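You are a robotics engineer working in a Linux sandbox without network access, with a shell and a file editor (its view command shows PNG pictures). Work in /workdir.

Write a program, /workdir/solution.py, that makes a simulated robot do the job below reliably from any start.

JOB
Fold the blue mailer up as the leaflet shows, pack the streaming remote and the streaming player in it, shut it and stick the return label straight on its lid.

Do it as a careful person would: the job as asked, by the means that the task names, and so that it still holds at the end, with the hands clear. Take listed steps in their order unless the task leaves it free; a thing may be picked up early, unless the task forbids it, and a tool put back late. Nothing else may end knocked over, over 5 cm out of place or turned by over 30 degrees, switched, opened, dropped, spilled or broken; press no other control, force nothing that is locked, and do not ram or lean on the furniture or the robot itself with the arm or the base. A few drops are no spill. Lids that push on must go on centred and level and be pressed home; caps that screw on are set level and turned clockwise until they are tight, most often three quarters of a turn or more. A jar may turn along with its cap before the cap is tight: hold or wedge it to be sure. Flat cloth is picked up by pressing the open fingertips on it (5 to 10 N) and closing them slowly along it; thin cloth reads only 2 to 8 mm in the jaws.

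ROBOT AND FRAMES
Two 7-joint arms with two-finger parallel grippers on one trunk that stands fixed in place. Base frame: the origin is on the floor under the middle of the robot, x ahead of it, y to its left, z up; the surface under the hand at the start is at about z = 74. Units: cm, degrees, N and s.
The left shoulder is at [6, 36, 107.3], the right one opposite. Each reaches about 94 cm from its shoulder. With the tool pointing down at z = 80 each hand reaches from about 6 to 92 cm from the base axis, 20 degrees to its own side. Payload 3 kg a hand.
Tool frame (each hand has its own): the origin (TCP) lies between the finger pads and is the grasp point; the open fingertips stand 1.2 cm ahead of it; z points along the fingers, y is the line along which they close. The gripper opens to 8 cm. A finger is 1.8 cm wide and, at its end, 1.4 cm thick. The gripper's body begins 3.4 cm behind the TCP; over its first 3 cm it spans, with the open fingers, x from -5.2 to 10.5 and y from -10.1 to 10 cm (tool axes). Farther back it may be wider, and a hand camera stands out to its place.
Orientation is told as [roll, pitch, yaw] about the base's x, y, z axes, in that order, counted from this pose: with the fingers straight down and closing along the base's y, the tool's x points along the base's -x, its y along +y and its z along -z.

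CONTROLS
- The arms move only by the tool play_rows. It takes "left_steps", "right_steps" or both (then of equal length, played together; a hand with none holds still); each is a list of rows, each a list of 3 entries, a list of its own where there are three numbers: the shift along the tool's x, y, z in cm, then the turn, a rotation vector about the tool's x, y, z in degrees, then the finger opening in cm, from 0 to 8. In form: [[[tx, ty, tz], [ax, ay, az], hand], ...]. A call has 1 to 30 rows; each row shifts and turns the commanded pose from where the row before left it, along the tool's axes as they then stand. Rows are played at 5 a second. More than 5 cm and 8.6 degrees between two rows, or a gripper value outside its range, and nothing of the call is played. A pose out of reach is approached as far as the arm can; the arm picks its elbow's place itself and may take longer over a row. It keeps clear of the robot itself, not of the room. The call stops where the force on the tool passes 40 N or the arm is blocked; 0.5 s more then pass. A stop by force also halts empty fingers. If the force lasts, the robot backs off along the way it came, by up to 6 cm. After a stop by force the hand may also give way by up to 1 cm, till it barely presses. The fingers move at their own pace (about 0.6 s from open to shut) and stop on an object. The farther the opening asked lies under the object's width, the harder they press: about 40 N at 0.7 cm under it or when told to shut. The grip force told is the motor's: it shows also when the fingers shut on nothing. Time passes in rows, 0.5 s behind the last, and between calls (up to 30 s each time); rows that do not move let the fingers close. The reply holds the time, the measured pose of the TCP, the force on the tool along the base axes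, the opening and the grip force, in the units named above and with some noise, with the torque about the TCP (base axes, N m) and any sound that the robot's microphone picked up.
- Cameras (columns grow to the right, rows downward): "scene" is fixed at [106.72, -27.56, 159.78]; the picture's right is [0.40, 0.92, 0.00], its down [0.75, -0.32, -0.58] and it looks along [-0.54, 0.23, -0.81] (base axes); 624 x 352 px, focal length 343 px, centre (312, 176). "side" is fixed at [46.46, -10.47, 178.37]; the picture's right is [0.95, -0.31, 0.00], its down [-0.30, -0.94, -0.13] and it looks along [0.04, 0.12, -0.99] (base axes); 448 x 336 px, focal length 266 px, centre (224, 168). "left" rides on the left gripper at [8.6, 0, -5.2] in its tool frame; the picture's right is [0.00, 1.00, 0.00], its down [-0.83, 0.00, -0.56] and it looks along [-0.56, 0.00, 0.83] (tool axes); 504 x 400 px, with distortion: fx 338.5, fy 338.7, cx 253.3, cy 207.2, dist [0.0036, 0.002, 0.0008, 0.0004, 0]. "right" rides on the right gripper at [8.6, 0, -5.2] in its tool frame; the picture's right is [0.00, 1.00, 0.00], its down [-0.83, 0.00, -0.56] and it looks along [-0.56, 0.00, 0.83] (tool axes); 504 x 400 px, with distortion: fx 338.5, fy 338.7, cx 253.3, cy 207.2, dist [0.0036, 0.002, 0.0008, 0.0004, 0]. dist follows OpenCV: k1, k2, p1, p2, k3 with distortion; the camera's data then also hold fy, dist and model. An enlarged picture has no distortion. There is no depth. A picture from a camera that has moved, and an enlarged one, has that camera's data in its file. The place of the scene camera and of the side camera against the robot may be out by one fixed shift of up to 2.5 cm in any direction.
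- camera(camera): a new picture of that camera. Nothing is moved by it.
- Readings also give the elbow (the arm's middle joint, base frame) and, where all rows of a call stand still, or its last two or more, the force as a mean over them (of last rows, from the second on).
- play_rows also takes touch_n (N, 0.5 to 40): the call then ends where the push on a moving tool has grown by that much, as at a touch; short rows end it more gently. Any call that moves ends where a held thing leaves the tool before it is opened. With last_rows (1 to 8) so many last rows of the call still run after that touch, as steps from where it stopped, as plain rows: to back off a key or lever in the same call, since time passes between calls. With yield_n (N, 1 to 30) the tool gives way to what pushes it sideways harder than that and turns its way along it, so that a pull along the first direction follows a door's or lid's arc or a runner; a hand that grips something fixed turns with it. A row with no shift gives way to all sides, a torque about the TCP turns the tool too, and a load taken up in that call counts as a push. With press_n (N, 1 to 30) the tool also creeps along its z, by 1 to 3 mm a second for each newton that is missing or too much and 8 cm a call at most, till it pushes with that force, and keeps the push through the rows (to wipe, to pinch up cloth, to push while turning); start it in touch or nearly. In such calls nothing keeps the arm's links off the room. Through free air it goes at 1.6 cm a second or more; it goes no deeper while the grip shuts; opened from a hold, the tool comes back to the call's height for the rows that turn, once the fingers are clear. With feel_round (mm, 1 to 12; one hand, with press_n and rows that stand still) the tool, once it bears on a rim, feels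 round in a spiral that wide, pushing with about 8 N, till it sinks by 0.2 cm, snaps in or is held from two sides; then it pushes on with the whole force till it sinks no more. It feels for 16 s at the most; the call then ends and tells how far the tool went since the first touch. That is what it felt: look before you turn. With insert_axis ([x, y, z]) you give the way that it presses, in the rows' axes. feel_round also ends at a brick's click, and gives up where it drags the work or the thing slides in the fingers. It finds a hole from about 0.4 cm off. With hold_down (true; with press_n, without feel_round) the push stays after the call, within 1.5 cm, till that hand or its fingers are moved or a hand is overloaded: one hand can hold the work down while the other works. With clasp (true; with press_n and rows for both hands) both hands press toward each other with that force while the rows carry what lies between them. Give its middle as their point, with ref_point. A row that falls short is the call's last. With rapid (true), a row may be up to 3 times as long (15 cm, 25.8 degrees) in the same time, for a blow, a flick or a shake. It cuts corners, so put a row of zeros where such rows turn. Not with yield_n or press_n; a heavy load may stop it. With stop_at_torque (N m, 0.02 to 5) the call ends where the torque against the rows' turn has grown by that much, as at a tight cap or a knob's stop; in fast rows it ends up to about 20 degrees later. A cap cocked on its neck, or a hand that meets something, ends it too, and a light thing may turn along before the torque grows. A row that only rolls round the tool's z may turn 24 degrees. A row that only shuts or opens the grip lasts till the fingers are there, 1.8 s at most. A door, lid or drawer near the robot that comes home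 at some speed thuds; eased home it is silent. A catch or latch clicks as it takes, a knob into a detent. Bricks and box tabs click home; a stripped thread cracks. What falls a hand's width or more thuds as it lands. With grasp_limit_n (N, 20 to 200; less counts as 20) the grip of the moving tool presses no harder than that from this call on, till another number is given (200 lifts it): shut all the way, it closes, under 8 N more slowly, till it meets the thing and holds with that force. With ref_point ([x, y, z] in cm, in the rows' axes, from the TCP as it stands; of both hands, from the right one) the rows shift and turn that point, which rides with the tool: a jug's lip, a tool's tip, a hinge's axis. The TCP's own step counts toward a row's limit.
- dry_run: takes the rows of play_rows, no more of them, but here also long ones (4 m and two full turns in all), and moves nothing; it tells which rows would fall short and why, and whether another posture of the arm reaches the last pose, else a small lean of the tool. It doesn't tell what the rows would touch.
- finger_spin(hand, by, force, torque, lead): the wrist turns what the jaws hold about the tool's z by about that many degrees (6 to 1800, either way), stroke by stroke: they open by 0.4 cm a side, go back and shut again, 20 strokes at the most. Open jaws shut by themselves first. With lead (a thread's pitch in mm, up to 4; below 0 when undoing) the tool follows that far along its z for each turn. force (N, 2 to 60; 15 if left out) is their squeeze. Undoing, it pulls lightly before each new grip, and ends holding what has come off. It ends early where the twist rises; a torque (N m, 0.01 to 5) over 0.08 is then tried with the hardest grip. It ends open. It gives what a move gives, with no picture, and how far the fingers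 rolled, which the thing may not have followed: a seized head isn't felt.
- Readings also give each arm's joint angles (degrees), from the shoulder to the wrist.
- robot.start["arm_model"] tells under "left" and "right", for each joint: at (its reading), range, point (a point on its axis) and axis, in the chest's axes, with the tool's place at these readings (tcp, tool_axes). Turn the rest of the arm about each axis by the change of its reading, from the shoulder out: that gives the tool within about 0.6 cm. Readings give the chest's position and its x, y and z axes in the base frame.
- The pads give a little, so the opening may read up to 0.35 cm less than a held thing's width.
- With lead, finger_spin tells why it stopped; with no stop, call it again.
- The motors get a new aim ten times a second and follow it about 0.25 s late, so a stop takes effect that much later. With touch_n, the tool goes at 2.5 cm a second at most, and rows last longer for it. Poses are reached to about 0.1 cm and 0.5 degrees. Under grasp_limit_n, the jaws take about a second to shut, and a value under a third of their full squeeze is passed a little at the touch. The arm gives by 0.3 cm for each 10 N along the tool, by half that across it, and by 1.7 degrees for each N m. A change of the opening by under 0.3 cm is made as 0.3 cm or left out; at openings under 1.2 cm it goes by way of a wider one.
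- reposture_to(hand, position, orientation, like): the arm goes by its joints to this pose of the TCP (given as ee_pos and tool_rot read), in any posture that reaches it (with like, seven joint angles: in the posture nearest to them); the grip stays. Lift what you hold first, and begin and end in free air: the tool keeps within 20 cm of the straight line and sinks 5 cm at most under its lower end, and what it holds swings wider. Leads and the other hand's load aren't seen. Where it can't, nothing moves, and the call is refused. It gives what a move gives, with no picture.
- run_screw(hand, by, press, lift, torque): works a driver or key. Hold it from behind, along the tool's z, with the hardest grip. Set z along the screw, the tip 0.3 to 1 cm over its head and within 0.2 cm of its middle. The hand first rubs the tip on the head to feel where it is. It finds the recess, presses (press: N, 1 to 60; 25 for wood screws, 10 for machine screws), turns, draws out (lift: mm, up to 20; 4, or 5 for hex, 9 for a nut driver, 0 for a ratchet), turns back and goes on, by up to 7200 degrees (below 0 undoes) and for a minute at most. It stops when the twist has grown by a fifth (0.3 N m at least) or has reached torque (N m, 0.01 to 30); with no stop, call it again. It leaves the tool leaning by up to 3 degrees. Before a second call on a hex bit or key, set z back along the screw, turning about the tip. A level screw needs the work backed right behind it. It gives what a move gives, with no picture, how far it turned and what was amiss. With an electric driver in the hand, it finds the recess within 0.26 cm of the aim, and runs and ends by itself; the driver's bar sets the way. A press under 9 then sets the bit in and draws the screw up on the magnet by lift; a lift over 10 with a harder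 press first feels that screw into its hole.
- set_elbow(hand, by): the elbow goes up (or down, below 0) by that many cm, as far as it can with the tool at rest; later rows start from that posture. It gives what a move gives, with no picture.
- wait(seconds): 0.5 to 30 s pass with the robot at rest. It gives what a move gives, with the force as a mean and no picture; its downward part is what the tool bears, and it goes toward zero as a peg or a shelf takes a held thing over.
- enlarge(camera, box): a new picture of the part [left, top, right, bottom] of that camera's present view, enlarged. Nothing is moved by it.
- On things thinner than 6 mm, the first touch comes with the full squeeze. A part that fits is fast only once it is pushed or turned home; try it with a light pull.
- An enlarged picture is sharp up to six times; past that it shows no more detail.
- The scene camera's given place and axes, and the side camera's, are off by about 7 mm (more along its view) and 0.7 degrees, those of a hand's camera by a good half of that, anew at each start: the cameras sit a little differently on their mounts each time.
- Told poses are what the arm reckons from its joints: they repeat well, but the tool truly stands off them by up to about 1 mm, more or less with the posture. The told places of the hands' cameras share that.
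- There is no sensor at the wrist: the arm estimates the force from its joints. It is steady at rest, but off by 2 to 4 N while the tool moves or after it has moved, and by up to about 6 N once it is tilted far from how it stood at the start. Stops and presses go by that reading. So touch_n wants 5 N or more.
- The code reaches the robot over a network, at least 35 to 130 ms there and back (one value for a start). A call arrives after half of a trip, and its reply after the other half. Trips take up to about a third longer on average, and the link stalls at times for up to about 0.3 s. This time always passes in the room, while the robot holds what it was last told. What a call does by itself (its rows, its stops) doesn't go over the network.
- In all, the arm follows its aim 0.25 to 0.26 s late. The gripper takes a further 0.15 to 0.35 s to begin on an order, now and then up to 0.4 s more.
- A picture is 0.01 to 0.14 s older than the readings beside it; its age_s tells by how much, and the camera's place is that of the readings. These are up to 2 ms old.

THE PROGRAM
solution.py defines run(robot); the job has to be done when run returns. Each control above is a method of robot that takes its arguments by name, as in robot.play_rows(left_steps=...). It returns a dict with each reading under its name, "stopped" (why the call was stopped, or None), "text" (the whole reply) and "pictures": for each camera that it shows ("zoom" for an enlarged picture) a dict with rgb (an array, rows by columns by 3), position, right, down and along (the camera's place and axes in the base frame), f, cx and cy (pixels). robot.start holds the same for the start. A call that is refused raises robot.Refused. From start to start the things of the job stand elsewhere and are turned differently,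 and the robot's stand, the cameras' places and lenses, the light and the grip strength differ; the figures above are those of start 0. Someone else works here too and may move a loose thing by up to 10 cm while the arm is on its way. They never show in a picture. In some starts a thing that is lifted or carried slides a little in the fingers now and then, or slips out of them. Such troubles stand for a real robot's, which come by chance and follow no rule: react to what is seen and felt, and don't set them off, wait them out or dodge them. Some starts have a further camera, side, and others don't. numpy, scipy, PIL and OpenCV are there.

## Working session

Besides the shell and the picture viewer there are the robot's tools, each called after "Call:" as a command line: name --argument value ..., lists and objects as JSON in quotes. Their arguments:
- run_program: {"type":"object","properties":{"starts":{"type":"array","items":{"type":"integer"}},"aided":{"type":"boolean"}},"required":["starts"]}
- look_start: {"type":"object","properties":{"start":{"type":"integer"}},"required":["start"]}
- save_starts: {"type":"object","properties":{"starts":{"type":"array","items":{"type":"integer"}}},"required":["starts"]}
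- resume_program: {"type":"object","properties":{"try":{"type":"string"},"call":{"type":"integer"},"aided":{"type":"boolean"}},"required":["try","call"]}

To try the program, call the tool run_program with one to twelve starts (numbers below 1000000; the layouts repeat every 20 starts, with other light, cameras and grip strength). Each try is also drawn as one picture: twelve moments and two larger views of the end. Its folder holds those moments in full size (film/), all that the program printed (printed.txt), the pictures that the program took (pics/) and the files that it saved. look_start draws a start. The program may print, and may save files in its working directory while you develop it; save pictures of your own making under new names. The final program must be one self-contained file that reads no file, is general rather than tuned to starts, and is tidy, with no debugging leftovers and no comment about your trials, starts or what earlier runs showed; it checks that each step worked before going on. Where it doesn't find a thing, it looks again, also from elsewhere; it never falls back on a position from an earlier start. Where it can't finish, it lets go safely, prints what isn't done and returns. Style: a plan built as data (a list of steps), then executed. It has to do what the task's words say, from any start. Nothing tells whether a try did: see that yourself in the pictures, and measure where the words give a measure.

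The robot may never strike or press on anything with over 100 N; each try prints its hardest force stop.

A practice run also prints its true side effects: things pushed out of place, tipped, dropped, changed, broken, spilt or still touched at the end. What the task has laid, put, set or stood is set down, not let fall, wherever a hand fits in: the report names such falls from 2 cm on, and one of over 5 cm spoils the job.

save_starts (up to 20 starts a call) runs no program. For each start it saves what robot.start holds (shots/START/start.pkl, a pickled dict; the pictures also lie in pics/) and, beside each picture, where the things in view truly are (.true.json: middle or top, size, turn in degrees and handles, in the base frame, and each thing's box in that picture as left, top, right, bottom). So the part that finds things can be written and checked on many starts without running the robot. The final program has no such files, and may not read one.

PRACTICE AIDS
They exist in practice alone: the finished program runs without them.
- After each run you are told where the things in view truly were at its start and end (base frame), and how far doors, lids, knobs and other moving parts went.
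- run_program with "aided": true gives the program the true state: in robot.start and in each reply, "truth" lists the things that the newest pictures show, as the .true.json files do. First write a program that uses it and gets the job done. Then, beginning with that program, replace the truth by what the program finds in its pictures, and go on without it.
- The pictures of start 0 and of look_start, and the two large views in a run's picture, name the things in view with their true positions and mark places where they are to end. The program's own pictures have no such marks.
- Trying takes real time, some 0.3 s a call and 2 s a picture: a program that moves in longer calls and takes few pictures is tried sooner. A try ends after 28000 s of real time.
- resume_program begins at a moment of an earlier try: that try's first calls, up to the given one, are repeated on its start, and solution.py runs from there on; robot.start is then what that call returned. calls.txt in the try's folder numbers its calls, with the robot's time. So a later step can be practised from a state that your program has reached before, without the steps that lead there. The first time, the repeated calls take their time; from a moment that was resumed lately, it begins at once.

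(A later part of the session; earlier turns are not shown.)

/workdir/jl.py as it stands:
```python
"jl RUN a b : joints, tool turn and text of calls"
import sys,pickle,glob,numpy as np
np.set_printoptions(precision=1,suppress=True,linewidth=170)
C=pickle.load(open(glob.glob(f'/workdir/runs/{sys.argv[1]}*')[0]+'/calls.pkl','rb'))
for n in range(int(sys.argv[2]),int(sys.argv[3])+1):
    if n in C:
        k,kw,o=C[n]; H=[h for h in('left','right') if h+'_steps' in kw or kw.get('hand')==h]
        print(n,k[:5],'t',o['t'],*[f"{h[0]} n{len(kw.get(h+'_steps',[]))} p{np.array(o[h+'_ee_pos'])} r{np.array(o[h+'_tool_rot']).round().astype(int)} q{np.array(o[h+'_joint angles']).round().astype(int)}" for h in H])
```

```bash
cd /workdir && ./lg 0 150 | grep -v "^  look@.* m[0-6] \|crease_front:\|^== .* t.* real.*XX" | awk '/^== /{h=$0; if(seen[FILENAME $2 d]++) print; next} /^\/work/{d=$0} {print}' | grep -v "find@.*\(remote\|player\)" | cut -c1-150; for s in 21 22 34 30; do n=$(grep -m1 "^== 21" runs/090_start$s/log.txt | sed 's/.*@\([0-9]*\).*/\1/'); echo $s; python3 jl.py 090_start$s $((n+1)) $((n+16)) | cut -c1-120; done
```

```text
/workdir/runs/090_start21
  find@23 the label ([51.59, -31.82, 81.5], 25.5) true [51.5, -31.8, 81.5] 26.0 tilt 0
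  look@29 m0/0 (44.91 0.43 -15.6)  | err (0.01 -0.07 0.4) 
  edge 30.50 end 65.9 [-0.1  0.  -0.6  0.5 -0.4 -0.2] [-0.3  0.1  0.2  0.1  0.2 -0.4]
  >>@289 latch:1042 heard: click, click
  >>@351 latch:1042 heard: click, click
  look@524 m7/0 (55.25 10.23 0.2) lid=115 tuck=87 RW=105 | err (0.15 -0.17 -0.8) lid+25 LT-14 LI+14 
  find@526 the label ([51.62, -31.82, 81.5], 25.7) true [51.5, -31.8, 81.5] 26.0 tilt 0
PRINT lay the label on the lid: it found no way there; nothing moved
== 21 lay the label on the lid @546 t1306 real2025
  find@548 the label None true [40.9, -42.1, 113.9] -90.0 tilt 92
  find@550 the label None true [33.0, -48.2, 114.1] -6.0 tilt 105
  find@552 the label None true [43.2, -32.9, 114.0] -19.0 tilt 88
PRINT lay the label on the lid: the label is not to be seen
== 21 lay the label on the lid @565 t1340 real2072
  find@567 the label None true [40.9, -42.1, 114.0] -89.0 tilt 92
  find@569 the label None true [32.8, -48.3, 114.0] -5.0 tilt 102
  find@571 the label None true [43.6, -32.9, 114.0] -37.0 tilt 95
PRINT lay the label on the lid: the label is not to be seen
== 21 lay the label on the lid @584 t1375 real2122
PRINT lay the label on the lid: dev: skipped
END @594 real2149
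/workdir/runs/090_start22
  find@22 the label ([50.59, -45.35, 81.5], -4.5) true [50.6, -45.5, 81.5] -4.0 tilt 0
  look@28 m0/0 (46.90 -14.28 -24.3)  | err (-0.09 0.11 0.2) 
  edge 35.46 end 51.0 [-0.7  0.2 -0.9  0.4 -0.3 -0.1] [ 0.   0.2 -0.2  0.5 -0.   0.1]
PRINT fold the left ears in: the crease ('front ear', 1) stands at 45 degrees
PRINT fold the left ears in: the crease ('front ear', 1) stands at 42 degrees
== 7 fold the left ears in @238 t534 real754
  STOP@326 latch:1039 stopped in row 10 (right hand): the held thing left the tool; the commanded pose is now the measured one
  STOP@327 latch:1039 stopped in row 1 (right hand): the held thing left the tool; the commanded pose is now the measured one
  STOP@329 latch:1042 stopped in row 3 (right hand): the held thing left the tool; the commanded pose is now the measured one
  >>@335 latch:1042 heard: click, click
  >>@385 latch:1042 heard: click, click
  find@548 the label ([50.54, -45.35, 81.5], -4.4) true [50.6, -45.5, 81.5] -4.0 tilt 0
PRINT lay the label on the lid: it found no way there; nothing moved
  look@568 m13/13/13/13 (55.90 0.27 3.6) lid=96 | err (-0.07 0.17 -0.4) LI+4 RT-4 
== 21 lay the label on the lid @568 t1336 real2168
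  find@570 the label ([78.82, -37.79, 81.5], -5.7) true [47.4, -42.1, 113.5] 46.0 tilt 100
  find@589 the label ([56.94, 0.21, 80.16], 26.2) true [56.9, 0.0, 80.1] 28.0 tilt 179
  find@595 the label ([57.01, 0.21, 80.16], 26.6) true [56.9, 0.0, 80.1] 28.0 tilt 179
  find@624 the label ([55.89, -2.6, 80.16], 25.7) true [55.5, -2.6, 81.2] 22.0 tilt 167
PRINT have the label straight and wholly on the lid: it lies 28 degrees askew, with its corners at [[3.8, 4.3], [-3.7, 0.3], [-0.8, -5.0], [6.7, -0.9]
== 23 have the label straight and wholly on the lid @637 t1486 real2392
  find@639 the label ([56.0, -2.5, 80.16], 25.6) true [55.5, -2.6, 81.2] 22.0 tilt 167
PRINT have the label straight and wholly on the lid: it lies 28 degrees askew, with its corners at [[4.0, 4.4], [-3.5, 0.4], [-0.7, -4.8], [6.8, -0.8]
== 23 have the label straight and wholly on the lid @652 t1516 real2418
  find@654 the label ([55.92, -2.54, 80.16], 25.9) true [55.5, -2.6, 81.2] 22.0 tilt 167
PRINT have the label straight and wholly on the lid: it lies 29 degrees askew, with its corners at [[3.9, 4.4], [-3.6, 0.4], [-0.7, -4.9], [6.7, -0.8]
== 23 have the label straight and wholly on the lid @667 t1545 real2443
PRINT have the label straight and wholly on the lid: dev: skipped
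END @677 real2459
/workdir/runs/090_start30
  find@23 the label ([46.05, -35.99, 81.5], -15.0) true [46.1, -36.0, 81.5] -15.0 tilt 0
  look@29 m0/0 (43.55 -6.82 -32.6)  | err (-0.05 -0.12 0.4) 
  edge 25.49 end 65.9 [-0.4  0.3 -0.7 -0.4 -0.2 -0. ] [-0.3  0.2 -0.5  0.4  0.2  0. ]
  STOP@308 latch:1042 stopped in row 3 (right hand): the held thing left the tool; the commanded pose is now the measured one
  >>@327 latch:1045 heard: click, click
  >>@389 latch:1042 heard: click, click
  find@565 the label ([46.23, -36.12, 81.5], -15.9) true [46.1, -36.0, 81.5] -15.0 tilt 0
  find@584 the label ([52.11, 1.09, 80.16], -1.0) true [52.0, 1.1, 80.1] -1.0 tilt 3
  find@590 the label ([52.0, 1.14, 80.16], -0.9) true [52.0, 1.1, 80.1] -1.0 tilt 3
  find@619 the label ([52.06, 1.04, 80.16], -0.8) true [52.1, 1.1, 80.0] -1.0 tilt 3
PRINT The mailer is folded, packed, shut and labelled.
END @623 real2185
/workdir/runs/090_start34
  find@23 the label ([61.48, -31.1, 81.5], 16.4) true [61.5, -31.0, 81.5] 16.0 tilt 0
  look@29 m0/0 (56.10 -2.47 39.1)  | err (0.00 -0.07 0.1) 
  edge 40.46 end 65.9 [-0.2  0.2 -0.4  0.1 -0.5  0.1] [-0.1 -0.  -0.1  0.4 -0.   0.3]
  STOP@289 latch:1042 stopped in row 3 (right hand): the held thing left the tool; the commanded pose is now the measured one
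  >>@295 latch:1042 heard: click, click
  STOP@352 latch:1042 stopped in row 3 (right hand): the force on the tool passed its limit at 44 N (the readings are from after the
  >>@353 latch:1042 heard: click, click
  find@533 the label ([61.44, -31.12, 81.5], 16.3) true [61.5, -31.0, 81.5] 16.0 tilt 0
  find@552 the label ([50.86, 6.83, 80.16], -13.0) true [50.8, 6.9, 80.1] -13.0 tilt 3
  find@558 the label ([50.91, 6.81, 80.16], -13.1) true [50.8, 6.9, 80.1] -13.0 tilt 3
  STOP@579 press_label:1300 stopped in row 3 (left hand): the force on the tool passed its limit at 40 N (the readings are from after the 
  find@588 the label ([51.16, 6.69, 80.16], -12.8) true [51.1, 6.8, 80.0] -13.0 tilt 3
PRINT The mailer is folded, packed, shut and labelled.
END @592 real2121
21
525 play_ t 1260.6 r n15 p[ 42.5 -38.  117.8] r[ 0 15  0] q[-15 -26  10 126   3  94  -7]
527 repos t 1265.0 r n0 p[ 47.2 -33.9  89.8] r[ 45   0 -64] q[ -4  -5   8 157 132  21 -59]
528 play_ t 1267.0 r n3 p[ 47.1 -34.   89.8] r[ 45   0 -64] q[ -4  -5   8 157 132  21 -59]
529 play_ t 1270.7 r n15 p[ 49.7 -32.7  82. ] r[ 45   0 -64] q[ -4  13   6 149 146  28 -77]
530 play_ t 1273.1 r n9 p[ 48.8 -33.1  83.6] r[ 45   0 -64] q[ -4   9   7 151 143  27 -74]
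531 play_ t 1274.8 r n3 p[ 48.6 -33.2  83.5] r[ 45   0 -64] q[ -5   9   7 151 143  27 -74]
532 play_ t 1278.4 r n15 p[ 50.2 -32.5  87.2] r[ 45   0 -64] q[ -4   4   8 150 138  22 -66]
533 play_ t 1280.6 r n8 p[ 49.5 -32.8  91.2] r[ 45   0 -64] q[ -3  -4   9 153 129  19 -55]
534 play_ t 1283.7 r n9 p[ 46.2 -34.4  94.7] r[ 45   0 -64] q[ -1 -16   7 161 117  18 -41]
535 repos t 1286.9 r n0 p[ 50.  -36.4 112.2] r[  0 -16  90] q[  -1  -20   -6  133   15   70 -101]
536 play_ t 1288.7 r n3 p[ 50.  -36.3 112.2] r[  0 -16  90] q[   0  -20   -5  133   15   69 -101]
537 play_ t 1292.0 l n13 p[ 46.7  16.1 108.5] r[ -2   6 -20] q[  1 -15  22 130   9  70  -1]
539 repos t 1295.3 l n0 p[ 50.   36.3 112.2] r[  0 -16 -90] q[   1  -20   -7  133   14   70 -101]
540 play_ t 1296.6 l n3 p[ 50.   36.3 112.1] r[  0 -16 -90] q[   1  -20   -7  133   14   69 -101]
22
547 play_ t 1291.7 r n15 p[ 47.4 -38.  117.8] r[ 0 15  0] q[-13 -17   9 118   2  93  -5]
549 repos t 1296.8 r n0 p[ 45.7 -44.9  89.8] r[ 45   0 -95] q[-14  -5   3 155 162  16 -77]
550 play_ t 1298.0 r n3 p[ 45.6 -45.   89.8] r[ 45   0 -94] q[-14  -5   3 155 160  16 -76]
551 play_ t 1301.6 r n15 p[ 48.4 -45.2  82. ] r[ 45   0 -94] q[ 14  13 -25 150 163  28 -75]
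552 play_ t 1304.0 r n9 p[ 47.5 -45.1  83.6] r[ 45   0 -94] q[ 14   9 -25 152 163  26 -77]
553 play_ t 1305.5 r n3 p[ 47.5 -45.1  83.6] r[ 45   0 -94] q[ 14   9 -25 151 163  26 -76]
554 play_ t 1309.2 r n15 p[ 49.  -45.2  87.3] r[ 45   0 -94] q[ 15   4 -25 149 162  18 -76]
555 play_ t 1311.4 r n8 p[ 48.2 -45.2  91.3] r[ 45   0 -94] q[ 14  -4 -25 150 161  12 -78]
556 play_ t 1314.3 r n9 p[ 44.7 -45.   94.7] r[ 45   0 -94] q[ 10 -15 -23 154 164   5 -84]
557 repos t 1318.6 r n0 p[ 50.  -36.3 112.1] r[  0 -16  90] q[   3  -20   -8  133   14   69 -100]
558 play_ t 1320.3 r n3 p[ 50.  -36.4 112.2] r[  0 -16  90] q[   3  -20   -8  133   14   69 -100]
559 play_ t 1323.5 l n13 p[ 47.3   6.4 108.5] r[ -2   6 -20] q[  6  -5  28 121   6  69  11]
561 repos t 1327.0 l n0 p[ 50.   36.4 112.2] r[  0 -16 -90] q[  -1  -20   -5  133   15   70 -101]
562 play_ t 1328.2 l n3 p[ 50.   36.4 112.1] r[  0 -16 -90] q[  -1  -20   -5  133   15   70 -102]
34
532 play_ t 1220.2 r n15 p[ 52.5 -38.  117.8] r[ 0 15  0] q[-10  -8   7 109   0  93  -3]
534 repos t 1224.8 r n0 p[ 56.7 -32.5  89.8] r[ 45   0 -74] q[  8   9  -1 137 146  13 -63]
535 play_ t 1226.0 r n3 p[ 56.7 -32.5  89.7] r[ 45   0 -74] q[  8   9  -1 137 147  13 -65]
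536 play_ t 1229.5 r n15 p[ 59.4 -31.7  82.1] r[ 45   0 -74] q[ 10  23  -4 130 155  20 -72]
537 play_ t 1231.9 r n9 p[ 58.5 -31.9  83.7] r[ 45   0 -74] q[ 10  20  -4 133 154  19 -72]
538 play_ t 1233.4 r n3 p[ 58.5 -31.9  83.7] r[ 45   0 -74] q[ 10  20  -4 133 154  19 -72]
539 play_ t 1237.0 r n15 p[ 60.  -31.5  87.4] r[ 45   0 -74] q[ 10  16  -3 131 150  14 -66]
540 play_ t 1239.2 r n8 p[ 59.2 -31.7  91.4] r[ 45   0 -74] q[  8  10   0 133 144  10 -60]
541 repos t 1246.3 r n0 p[53.8  7.5 91.9] r[ 45   0 -90] q[  28   24   19  118  -87   37 -153]
542 play_ t 1247.5 r n3 p[53.8  7.5 91.9] r[ 45   0 -90] q[  27   23   19  118  -87   36 -153]
544 play_ t 1250.7 r n13 p[53.8  7.6 86.2] r[ 45   0 -90] q[  29   30   17  115  -95   36 -146]
545 play_ t 1255.9 r n23 p[51.9  7.5 82.6] r[ 45   0 -90] q[  30   34   18  116 -100   38 -139]
546 play_ t 1257.7 r n6 p[52.5  7.5 83.2] r[ 45   0 -90] q[  30   33   18  116  -99   38 -141]
547 play_ t 1262.4 r n21 p[48.6  7.5 83.2] r[ 45   0 -90] q[  31   30   19  121  -99   40 -137]
30
564 play_ t 1281.2 r n15 p[ 37.5 -38.  117.8] r[ 0 15  0] q[-17 -35  11 133   4  96  -9]
566 repos t 1286.1 r n0 p[ 41.6 -34.7  89.7] r[-45   0  74] q[   4  -14   -4  166 -142   20   65]
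567 play_ t 1287.2 r n3 p[ 41.4 -34.8  89.8] r[-45   0  74] q[   4  -14   -4  166 -141   20   64]
568 play_ t 1290.8 r n15 p[ 44.1 -35.6  82.1] r[-45   0  74] q[   7    6   -4  159 -154   31   81]
569 play_ t 1293.1 r n9 p[ 43.2 -35.3  83.6] r[-45   0  74] q[   7    2   -4  161 -152   29   78]
570 play_ t 1294.5 r n3 p[ 43.1 -35.3  83.6] r[-45   0  74] q[   7    2   -4  161 -152   29   78]
571 play_ t 1298.0 r n15 p[ 44.7 -35.7  87.2] r[-45   0  74] q[   5   -4   -5  159 -148   22   71]
572 play_ t 1300.2 r n8 p[ 44.  -35.5  91.2] r[-45   0  74] q[   3  -13   -5  162 -140   17   61]
573 repos t 1302.3 r n0 p[51.2  0.9 91.9] r[-45   0  90] q[ 46  14  -4 130 -90  27  33]
574 play_ t 1303.4 r n3 p[51.2  0.9 91.9] r[-45   0  89] q[ 45  14  -4 130 -90  27  33]
576 play_ t 1306.7 r n13 p[51.1  0.9 86. ] r[-45   0  89] q[ 46  22  -4 127 -99  27  44]
577 play_ t 1311.8 r n23 p[49.1  0.9 82.5] r[-45   0  89] q[  46   25   -3  127 -104   29   52]
578 play_ t 1313.6 r n6 p[49.8  0.9 83.1] r[-45   0  89] q[  46   25   -4  127 -104   29   50]
579 play_ t 1318.3 r n21 p[45.8  1.1 83.1] r[-45   0  89] q[  48   22   -2  132 -103   31   53]
```

```bash
cd /workdir && wc -l src/*.py && cat src/a_core.py
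```

```text
  217 src/a_core.py
  205 src/b_eyes.py
  149 src/c_things.py
  594 src/d_steps.py
  143 src/e_pack.py
  115 src/f_plan.py
   92 src/z_dev.py
 1515 total
import re
from collections import namedtuple

import numpy as np
import cv2
from scipy.spatial.transform import Rotation

cv2.setNumThreads(1)

HANDS = ('left', 'right')
SIDE = {'left': 1, 'right': -1}
HAND = {1: 'left', -1: 'right'}
X, Y, Z = np.eye(3)
DOWN = np.diag([-1.0, 1.0, -1.0])
TIP = 1.2           # fingertips ahead of the TCP
TABLE = 74.0


class Trouble(Exception):
    """A step did not come out as it should."""


def vec(*a):
    return np.array(a, float)


def cs(deg):
    return np.cos(np.radians(deg)), np.sin(np.radians(deg))


def rot(axis, deg):
    axis = np.asarray(axis, float)
    return Rotation.from_rotvec(axis / np.linalg.norm(axis) * np.radians(deg)).as_matrix()


def ori(yaw=0.0, lean=0.0, to=0.0):
    """Fingers down, turned by yaw; then the body leaned by `lean` toward the azimuth `to`."""
    c, s = cs(to)
    return rot([-s, c, 0], lean) @ rot(Z, yaw) @ DOWN


def wrap(deg, middle=0.0, period=360.0):
    return (deg - middle + period / 2) % period - period / 2 + middle


class Frame:
    """A place and a turn about the vertical."""

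    def __init__(self, origin, yaw):
        self.o, self.yaw, self.M = np.array(origin, float), float(yaw), rot(Z, yaw)

    def point(self, p):
        return self.o + np.asarray(p, float) @ self.M.T

    def local(self, p):
        return (np.asarray(p, float) - self.o) @ self.M

    def pose(self, tip, R, grip):
        return self.point(tip), self.M @ R, grip

    def sub(self, origin, yaw):
        return Frame(self.point(origin), self.yaw + yaw)


def at(place, R, grip, part):
    """The pose that puts `part` (tool axes, from between the fingertips) at `place`."""
    return np.asarray(place, float) - R @ np.asarray(part, float), R, grip


def shifted(pose, by, grip=None):
    return pose[0] + np.asarray(by, float), pose[1], pose[2] if grip is None else grip


def tcp(pose):
    return pose[0] - TIP * pose[1][:, 2]


def row(a, b):
    """The row that takes a hand from one pose to the next."""
    spin = Rotation.from_matrix(a[1].T @ b[1]).as_rotvec(degrees=True)
    return [((tcp(b) - tcp(a)) @ a[1]).round(5).tolist(), spin.round(5).tolist(), float(np.clip(b[2], 0, 8))]


def reading(reply, h):
    """The pose of a hand as the robot tells it."""
    R = Rotation.from_euler('xyz', reply[h + '_tool_rot'], degrees=True).as_matrix() @ DOWN
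    return np.array(reply[h + '_ee_pos']) + TIP * R[:, 2], R, float(np.clip(reply[h + '_gripper_width'], 0, 8))


# Out of the way, with the hand's camera looking at the work from the side.
PARK = {h: (vec(50, 36 * s, 111), ori(-90 * s, 16, 90 * s), 8.0) for h, s in SIDE.items()}


class Arms:
    """Both arms. A pose is (point between the fingertips, tool axes, opening) in the base frame."""

    def __init__(self, robot):
        self.robot, self.reply, self.clicks = robot, robot.start, 0
        self.pose = {h: self.measured(h) for h in HANDS}

    def measured(self, h):
        return reading(self.reply, h)

    def width(self, h):
        return self.reply[h + '_gripper_width']

    def force(self, h):
        return np.array(self.reply[h + '_contact_force'])

    def call(self, control, **arguments):
        """Use a control, and count the clicks that were heard meanwhile."""
        reply = getattr(self.robot, control)(**arguments)
        self.clicks += reply['text'].partition('heard:')[2].split('\n')[0].count('click')
        return reply

    def resync(self, h):
        self.pose[h] = self.measured(h)[:2] + (self.pose[h][2],)

    def split(self, paths, step, turn):
        """The poses of each path, one for each row, with all hands in step."""
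        paths = {h: [p] if isinstance(p, tuple) else list(p) for h, p in paths.items()}
        poses = {h: [self.pose[h]] for h in paths}
        for k in range(max(map(len, paths.values()))):
            legs = {h: (poses[h][-1], path[min(k, len(path) - 1)]) for h, path in paths.items()}
            spins = {h: Rotation.from_matrix(a[1].T @ b[1]).as_rotvec() for h, (a, b) in legs.items()}
            n = int(np.ceil(max(max(np.linalg.norm(tcp(b) - tcp(a)) / step, np.degrees(np.linalg.norm(spins[h])) / turn, 1)
                                for h, (a, b) in legs.items())))
            for h, ((p, R, g), (q, _, opening)) in legs.items():
                poses[h] += [(p + (q - p) * f, R @ Rotation.from_rotvec(spins[h] * f).as_matrix(), g + (opening - g) * f)
                             for f in np.arange(1, n + 1) / n]
        return {h: path[1:] for h, path in poses.items()}

    def play(self, paths, step=3.0, turn=8.0, rest=0, again=0, **options):
        """Take each hand through its poses, going on `again` times after a stop. Returns why it stopped for good, or None."""
        poses = {h: path + path[-1:] * rest for h, path in self.split(paths, step, turn).items()}
        while all(poses.values()):
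            rows = {h + '_steps': [row(a, b) for a, b in zip([self.pose[h]] + path, path[:30])] for h, path in poses.items()}
            self.reply = self.call('play_rows', **rows, **options)
            short = re.search(r'out of reach.*short by ([\d.]+) cm.*', self.reply['text'])
            stopped = self.reply['stopped'] or short and short[0]
            found = re.search(r'row (\d+)', stopped or '')
            done = int(found[1]) - 1 if found else 30
            for h, path in poses.items():
                self.pose[h], poses[h] = path[:done + bool(found)][-1], path[done:]
            if stopped:
                for h in poses:
                    self.resync(h)
                again -= 0.1 if 'held thing' in stopped or short and float(short[1]) < 1 else 1
                if not found or again <= -1:
                    return stopped
                if short:
                    poses = {h: path[1:] for h, path in poses.items()}
                if all(poses.values()):
                    poses = {h: lead + poses[h][1:] for h, lead in self.split({h: p[0] for h, p in poses.items()}, 0.3, 2.0).items()}
        return None

    def both(self, paths, again=2, **options):
        """A move that has to run to its end."""
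        stopped = self.play(paths, again=again, **options)
        if stopped:
            raise Trouble(stopped)

    def move(self, h, path, **options):
        self.both({h: path}, **options)

    def settle(self, h, path, **options):
        """A move that ends in free air, where the measured place is taken as the commanded one."""
        self.move(h, path, rest=2, again=0, **options)
        self.pose[h] = (self.measured(h)[0],) + self.pose[h][1:]

    def grip(self, h, opening, **options):
        self.move(h, self.pose[h][:2] + (opening,), rest=2, **options)

    def rise(self, h, height):
        p, R, g = self.pose[h]
        if p[2] < height - 0.5:
            self.play({h: (vec(p[0], p[1], height), R, g)}, step=4.0, again=2)

    def swing(self, h, goal, like):
        """Go by the joints, into the posture nearest to `like`."""
        angles = Rotation.from_matrix(goal[1] @ DOWN).as_euler('xyz', degrees=True)
        self.reply = self.call('reposture_to', hand=h, position=tcp(goal).tolist(), orientation=angles.tolist(), like=list(like))
        self.resync(h)
        self.settle(h, goal)

    def parked(self, h):
        return np.linalg.norm(self.pose[h][0] - PARK[h][0]) < 1

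    def park(self, h, height):
        """Up to `height`, then by the joints to the side, which also leaves the wrist unflipped."""
        if not self.parked(h):
            self.rise(h, height)
            self.swing(h, PARK[h], (0, -20, -6, 133, 15, 69, -101))

    @staticmethod
    def heading(h, R):
        """The tool's yaw, counted within the range that this wrist turns through."""
        x, y, z, w = Rotation.from_matrix(R @ DOWN).as_quat()
        return wrap(np.degrees(2 * np.arctan2(z, w)), -105.0 * SIDE[h])

    def travel(self, h, goal, height):
        """Up to `height`, across while turning the way the wrist allows, and down to the goal."""
        self.rise(h, height)
        if abs(self.reply[h + '_joint angles'][4]) > 100:
            height = max(height, TABLE + 26)
            self.park(h, height)
        top, R, g = self.pose[h]
        q, S, opening = goal
        over = vec(q[0], q[1], max(q[2], height))
        a, b = self.heading(h, R), self.heading(h, S)
        lean = [Rotation.from_matrix(T @ ori(yaw).T).as_rotvec() for T, yaw in ((R, a), (S, b))]
        n = int(abs(b - a) // 45) + 1
        path = []
        for f in np.arange(1, n + 1) / n:
            tilt = Rotation.from_rotvec(lean[0] + (lean[1] - lean[0]) * f).as_matrix()
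            path.append((top + (over - top) * f, tilt @ ori(a + (b - a) * f), opening))
        self.settle(h, path + [goal], step=4.0)
```

```bash
cd /workdir && cat src/e_pack.py && cat src/f_plan.py
```

```text
class Job(Folding):
    """Adds the things to pack and the label."""

    def hover(self, slab, R=None):
        """Go over a thing with the left hand, turned to take it or as R has it, until a close look finds it there."""
        for _ in range(4):
            place = self.place.get(slab) or self.find('left', slab, vec(self.edge + 22, 32, TABLE), 32)
            turn = ori(wrap(place.yaw, -90, 180)) if R is None else R
            self.arms.travel('left', (place.o + 15 * Z, turn, 8.0), self.clear)
            seen = self.place[slab] = find_slab([self.view('left')], slab, place.o, 14)
            if seen and np.linalg.norm(seen.o - place.o) < 2:
                return seen
        raise Trouble(slab.name + ' does not stay where it was seen')

    def pick(self, slab):
        """Take a thing across its width and lift it a little."""
        arms, h, place = self.arms, 'left', self.hover(slab)
        pose = place.o + 0.6 * Z, ori(wrap(place.yaw, -90, 180)), min(slab.width + 2.6, 8)
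        arms.travel(h, shifted(pose, 2.5 * Z), TABLE)
        arms.settle(h, pose, step=0.4, touch_n=12)
        arms.move(h, [pose[:2] + (slab.width + g,) for g in (2, 1.4, 0.8, 0.4)])
        arms.grip(h, slab.width - 1.2)
        self.carry(slab, shifted(arms.pose[h], 1.9 * Z), step=0.5)

    def carry(self, slab, path, **options):
        """Move with a thing in the fingers. Where the way is barred, it is set down on whatever lies below."""
        arms, h = self.arms, 'left'
        stopped = arms.play({h: path}, rest=1, **options)
        held = abs(arms.width(h) - slab.width + 0.15) < 0.45
        if held and stopped:
            arms.play({h: shifted(arms.pose[h], (TABLE + 0.6 - arms.pose[h][0][2]) * Z)}, step=0.3, touch_n=7)
        if stopped or not held:
            self.place[slab] = None
            raise Trouble(stopped or slab.name + ' is not in the fingers')

    def release(self, slab):
        self.arms.move('left', [self.arms.pose['left'][:2] + (slab.width + g,) for g in (0, 0.6)], rest=3)

    def check_aside(self, slab, goal):
        self.let_up('left')
        self.place[slab] = Frame(goal, 90)
        if np.linalg.norm(self.hover(slab).o - goal) > 3:
            raise Trouble(slab.name + ' is not out of the way')

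    def set_remote_aside(self):
        goal = vec(max(self.edge + 7, 37.5), min(LEFT_LIMIT + 16, self.end - 7.5), TABLE)
        self.pick(REMOTE)
        self.carry(REMOTE, (goal + 2.5 * Z, ori(-90), REMOTE.width - 1.2), step=1.2, turn=5)
        self.arms.move('left', shifted(self.arms.pose['left'], -1.9 * Z), step=0.3, rest=1)
        self.release(REMOTE)
        self.check_aside(REMOTE, goal)

    def draw_player_aside(self):
        """A fingertip on its top draws the player near and then to the left, which needs less room than a grip."""
        arms, h, goal = self.arms, 'left', vec(self.edge + 18.5, LEFT_LIMIT + 7, TABLE)
        start = self.hover(PLAYER, ori(55)).o
        near = vec(goal[0], np.clip(start[1], LEFT_LIMIT - 7, goal[1]), TABLE)
        poses = [(p + (PLAYER.height - 0.25) * Z, ori(55), 0.0) for p in (start, near, goal)]
        arms.travel(h, shifted(poses[0], 1.5 * Z), TABLE)
        arms.move(h, poses[0], step=0.2, rest=1)
        arms.move(h, poses[1:], step=0.5, rest=1)
        self.check_aside(PLAYER, goal)

    def pack(self, slab, level):
        """Lay a thing in the box, with its underside at `level`."""
        arms, h = self.arms, 'left'

        def pose(u, z, opening=slab.width - 1.2):
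            return self.box.pose(vec(u, 0.5, z), ori(-90), opening)

        def inside():
            return find_slab([self.view_from(h, self.box.o, ori(0, 28, 0), 30)], slab, self.box.o + level * Z, 4.5)

        if not self.place[slab] and inside():
            return
        self.pick(slab)
        beside = vec(np.clip(arms.pose[h][0][0], 43, self.state['x'] - 3.5), self.state['y'] + 21, TABLE + 2.5), *pose(0, 0)[1:]
        self.carry(slab, beside, step=1.5, turn=5)
        self.view(h)  # DEV
        self.carry(slab, [shifted(beside, 6.2 * Z), pose(-3.5, 8.7)], step=1.5)
        self.carry(slab, [pose(0, 8.2), pose(0, level + 1.6)], step=0.6)
        arms.move(h, pose(0, level + 0.5), step=0.2, rest=1)
        self.release(slab)
        arms.settle(h, [pose(0, 7.5, slab.width + 0.6), pose(-2.5, 9, slab.width + 0.6)], step=0.8)
        self.place[slab] = None
        if not inside():
            raise Trouble(slab.name + ' is not in the box')

    def take_label(self):
        """Lift the label's free end with one pad, pinch it and peel it off the feeder. Returns which way the wrist is flipped."""
        arms, h = self.arms, 'right'
        label = self.find_label()
        s = 1 if label.yaw > np.degrees(np.arctan2(label.o[1] + 36, label.o[0] - 24)) else -1

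        def pose(x, z, opening):
            return label.pose(*at((x, 0, z), ori(-90 * s, 45, 180), opening, (0, -s * opening / 2, 0)))

        arms.swing(h, pose(-5.5, 6, 4), (0, 15, 0, 145, 140 * s, 30, -55 * s))
        arms.move(h, [pose(-5.5, -1.7, 4), pose(-2.7, -1.7, 4)], step=0.8, rest=1)
        arms.move(h, [pose(-2.7, -0.4, 2.6), pose(-2.6, 0.85, 1.2)], step=0.3, rest=2)
        arms.grip(h, 0.0)
        arms.move(h, pose(-0.7, 5, 0), step=0.3, rest=1)
        arms.move(h, pose(-1.5, 9, 0), step=0.6, rest=1)
        return s

    def lay_label(self):
        """Set the label's far end on the lid and roll the rest down behind it."""
        arms, h, s = self.arms, 'right', self.take_label()

        def pose(u, z, opening=0.0):
            return self.box.pose(*at((u, -2, RIM + z), ori(-90 * s, 45, 180), opening, (0, -s * opening / 2, 0)))

        arms.swing(h, pose(-0.7, 11), (20, 10, 10, 140, -110, 35, 60 if s < 0 else -120))
        self.view('left')  # DEV
        arms.move(h, pose(-0.7, 5.2), step=0.5, rest=1)
        arms.move(h, [pose(-1.7, 3.6), pose(-2.4, 2.2), pose(-2.6, 1.6)], step=0.2, rest=1)
        arms.move(h, [pose(-2.6, 1.6, g) for g in (0.6, 1.2, 1.8)], rest=3)
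        arms.move(h, pose(-6.5, 1.6, 1.8), step=0.2, rest=1)
        self.let_up(h, 7)
        self.park(h)
        self.label_on_lid()

    def label_on_lid(self):
        return self.find('left', LABEL, self.box.o + (RIM + 0.1) * Z, 7)

    def press_label(self):
        """Dab the label down, from the end that was laid first to the other."""
        arms, h, label = self.arms, 'left', self.label_on_lid()
        dabs = [label.pose(vec(u, 0, 1.0), ori(), opening) for u in np.linspace(3.2, -3.2, 5) for opening in (0.0, 2.9)]
        arms.travel(h, dabs[0], self.clear)
        for pose in dabs:
            arms.settle(h, [(vec(*arms.pose[h][0][:2], pose[0][2]), *arms.pose[h][1:]), pose], step=0.6)
            arms.move(h, shifted(pose, -0.8 * Z), step=0.3, rest=6, press_n=8)
            arms.resync(h)
        self.let_up(h)

    def inspect_label(self):
        label = self.label_on_lid()
        askew, corners = wrap(label.yaw - self.box.yaw, 0, 180), self.box.local(label.point(LABEL.corners()))
        if abs(askew) > 5 or np.any(np.abs(corners[:, :2]) > (BACK + 0.2, 8.4)):
            raise Trouble(f'it lies {abs(askew):.0f} degrees askew, with its corners at {corners[:, :2].round(1).tolist()}')


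# ---------------------------------------------------------------- the plan

# How far a step needs the table free on either side of the mailer's middle, and whether the front wall has to overhang the table.
Room = namedtuple('Room', 'right left at_edge', defaults=(False,))
# `expect` gives, for each crease that the step works, its usual angle and the least and the most that will do.
Step = namedtuple('Step', 'what act args room expect', defaults=((), None, {}))


def ears(s):
    return {('back ear', s): (85, 50, 130), ('front ear', s): (76, 50, 130)}


def double_wall(s):
    return {(name, s): (angle, angle - 15, angle + 15) for name, angle in LOCKED.items()}


ATTEMPTS = 4
LEFT_ROOM, RIGHT_ROOM = Room(24, 35.5), Room(37.5, 22)
PLAN = [
    Step('find the mailer, the table edge and the label', Job.survey),
    Step('set the remote aside', Job.set_remote_aside),
    Step('draw the player aside', Job.draw_player_aside),
    Step('raise the front wall', Job.raise_front, (), Room(24, 40, True), {'front': (56, 47, 110)}),
    Step('bend the back wall', Job.bend_back),
    Step('raise the back wall', Job.raise_back, (), None, {'back': (73, 55, 100), 'lid': (8, -20, 40)}),
    Step('crease the front wall', Job.crease_front, (), LEFT_ROOM,
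         {'front': (90, 72, 115), ('front ear', 1): (-20, -70, 30), ('front ear', -1): (-20, -70, 30)}),
    Step('fold the left ears in', Job.fold_ears, (1,), LEFT_ROOM, {**ears(1), 'back': (64, 50, 100)}),
    Step('fold the right ears in', Job.fold_ears, (-1,), RIGHT_ROOM, ears(-1)),
    Step('raise the right side wall', Job.raise_side, (-1,), RIGHT_ROOM, {('outer', -1): (35, 20, 100)}),
    Step('roll the right inner wall in and lock it', Job.lock_right, (), RIGHT_ROOM,
         {**double_wall(-1), 'front': (86, 72, 102), 'back': (84, 72, 102), 'lid': (0, -40, 40)}),
    Step('raise the left side wall', Job.raise_side, (1,), LEFT_ROOM, {('outer', 1): (35, 20, 100)}),
    Step('roll the left inner wall in and lock it', Job.lock_left, (), LEFT_ROOM, {**double_wall(1), 'lid': (0, -40, 40)}),
    Step('fold the left wing in', Job.fold_wing, (1,), LEFT_ROOM, {('wing', 1): (92, 70, 130)}),
    Step('fold the right wing in', Job.fold_wing, (-1,), Room(31.5, 22), {('wing', -1): (92, 70, 130)}),
    Step('fold the tuck flap in', Job.crease_tuck, (), None, {'tuck': (59, 35, 110), 'lid': (-54, -90, -25)}),
    Step('pack the remote', Job.pack, (REMOTE, 0.3)),
    Step('pack the player', Job.pack, (PLAYER, 0.3 + REMOTE.height)),
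    Step('bring the lid over', Job.bring_lid_over, (), None, {'lid': (7, -15, 50)}),
    Step('tuck the lid in', Job.tuck_in, (), None, {'lid': (90, 68, 180), 'tuck': (92, 0, 180)}),
    Step('press the lid home', Job.press_lid, (), None, {'lid': (90, 79, 180)}),
    Step('lay the label on the lid', Job.lay_label),
    Step('press the label on', Job.press_label),
    Step('have the label straight and wholly on the lid', Job.inspect_label),
]


def let_go(job):
    """Open the fingers, draw them back and park both hands."""
    arms = job.arms
    for h in HANDS:
        if not arms.parked(h):
            arms.resync(h)
            tip, R, _ = arms.pose[h]
            opening = min(arms.width(h) + 2.5, 8)
            arms.play({h: [(tip, R, opening)] * 4 + [(tip - 5 * R[:, 2], R, opening)]}, step=1.0, again=2)
    job.park()


def usual(step):
    return {name: angles[0] for name, angles in step.expect.items()}


def check(job, step, more_views=()):
    """See that the creases which the step worked have come to rest as they should."""
    job.look(usual(step), more_views)
    for name, (_, least, most) in step.expect.items():
        if not least <= job.state[name] <= most:
            raise Trouble(f'the crease {name} stands at {job.state[name]:.0f} degrees')


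def attempt(job, step):
    if job.state:
        job.clear = max(height(job.state), height({**job.state, **usual(step)}), TABLE + 9) + 4
    if step.room:
        job.bring(step.room)
    step.act(job, *step.args)
    job.park()
    if not succeeds(check, job, step):
        check(job, step, job.front_views())
    job.shape.update({**usual(step), **job.locked})


def start_over(job, step):
    let_go(job)
    if job.state:
        job.look(usual(step), job.front_views())


def succeeds(action, job, step):
    try:
        action(job, step)
        return True
    except (Trouble, job.robot.Refused) as trouble:
        print(f'{step.what}: {trouble}')
        return False


def execute(job, plan):
    for k, step in enumerate(plan):
        for _ in range(ATTEMPTS):
            if succeeds(attempt, job, step):
                break
            succeeds(start_over, job, step)
        else:
            print('Not done:', '; '.join(s.what for s in plan[k:]))
            return
    print('The mailer is folded, packed, shut and labelled.')


def run(robot):
    execute(Job(robot), PLAN)
```

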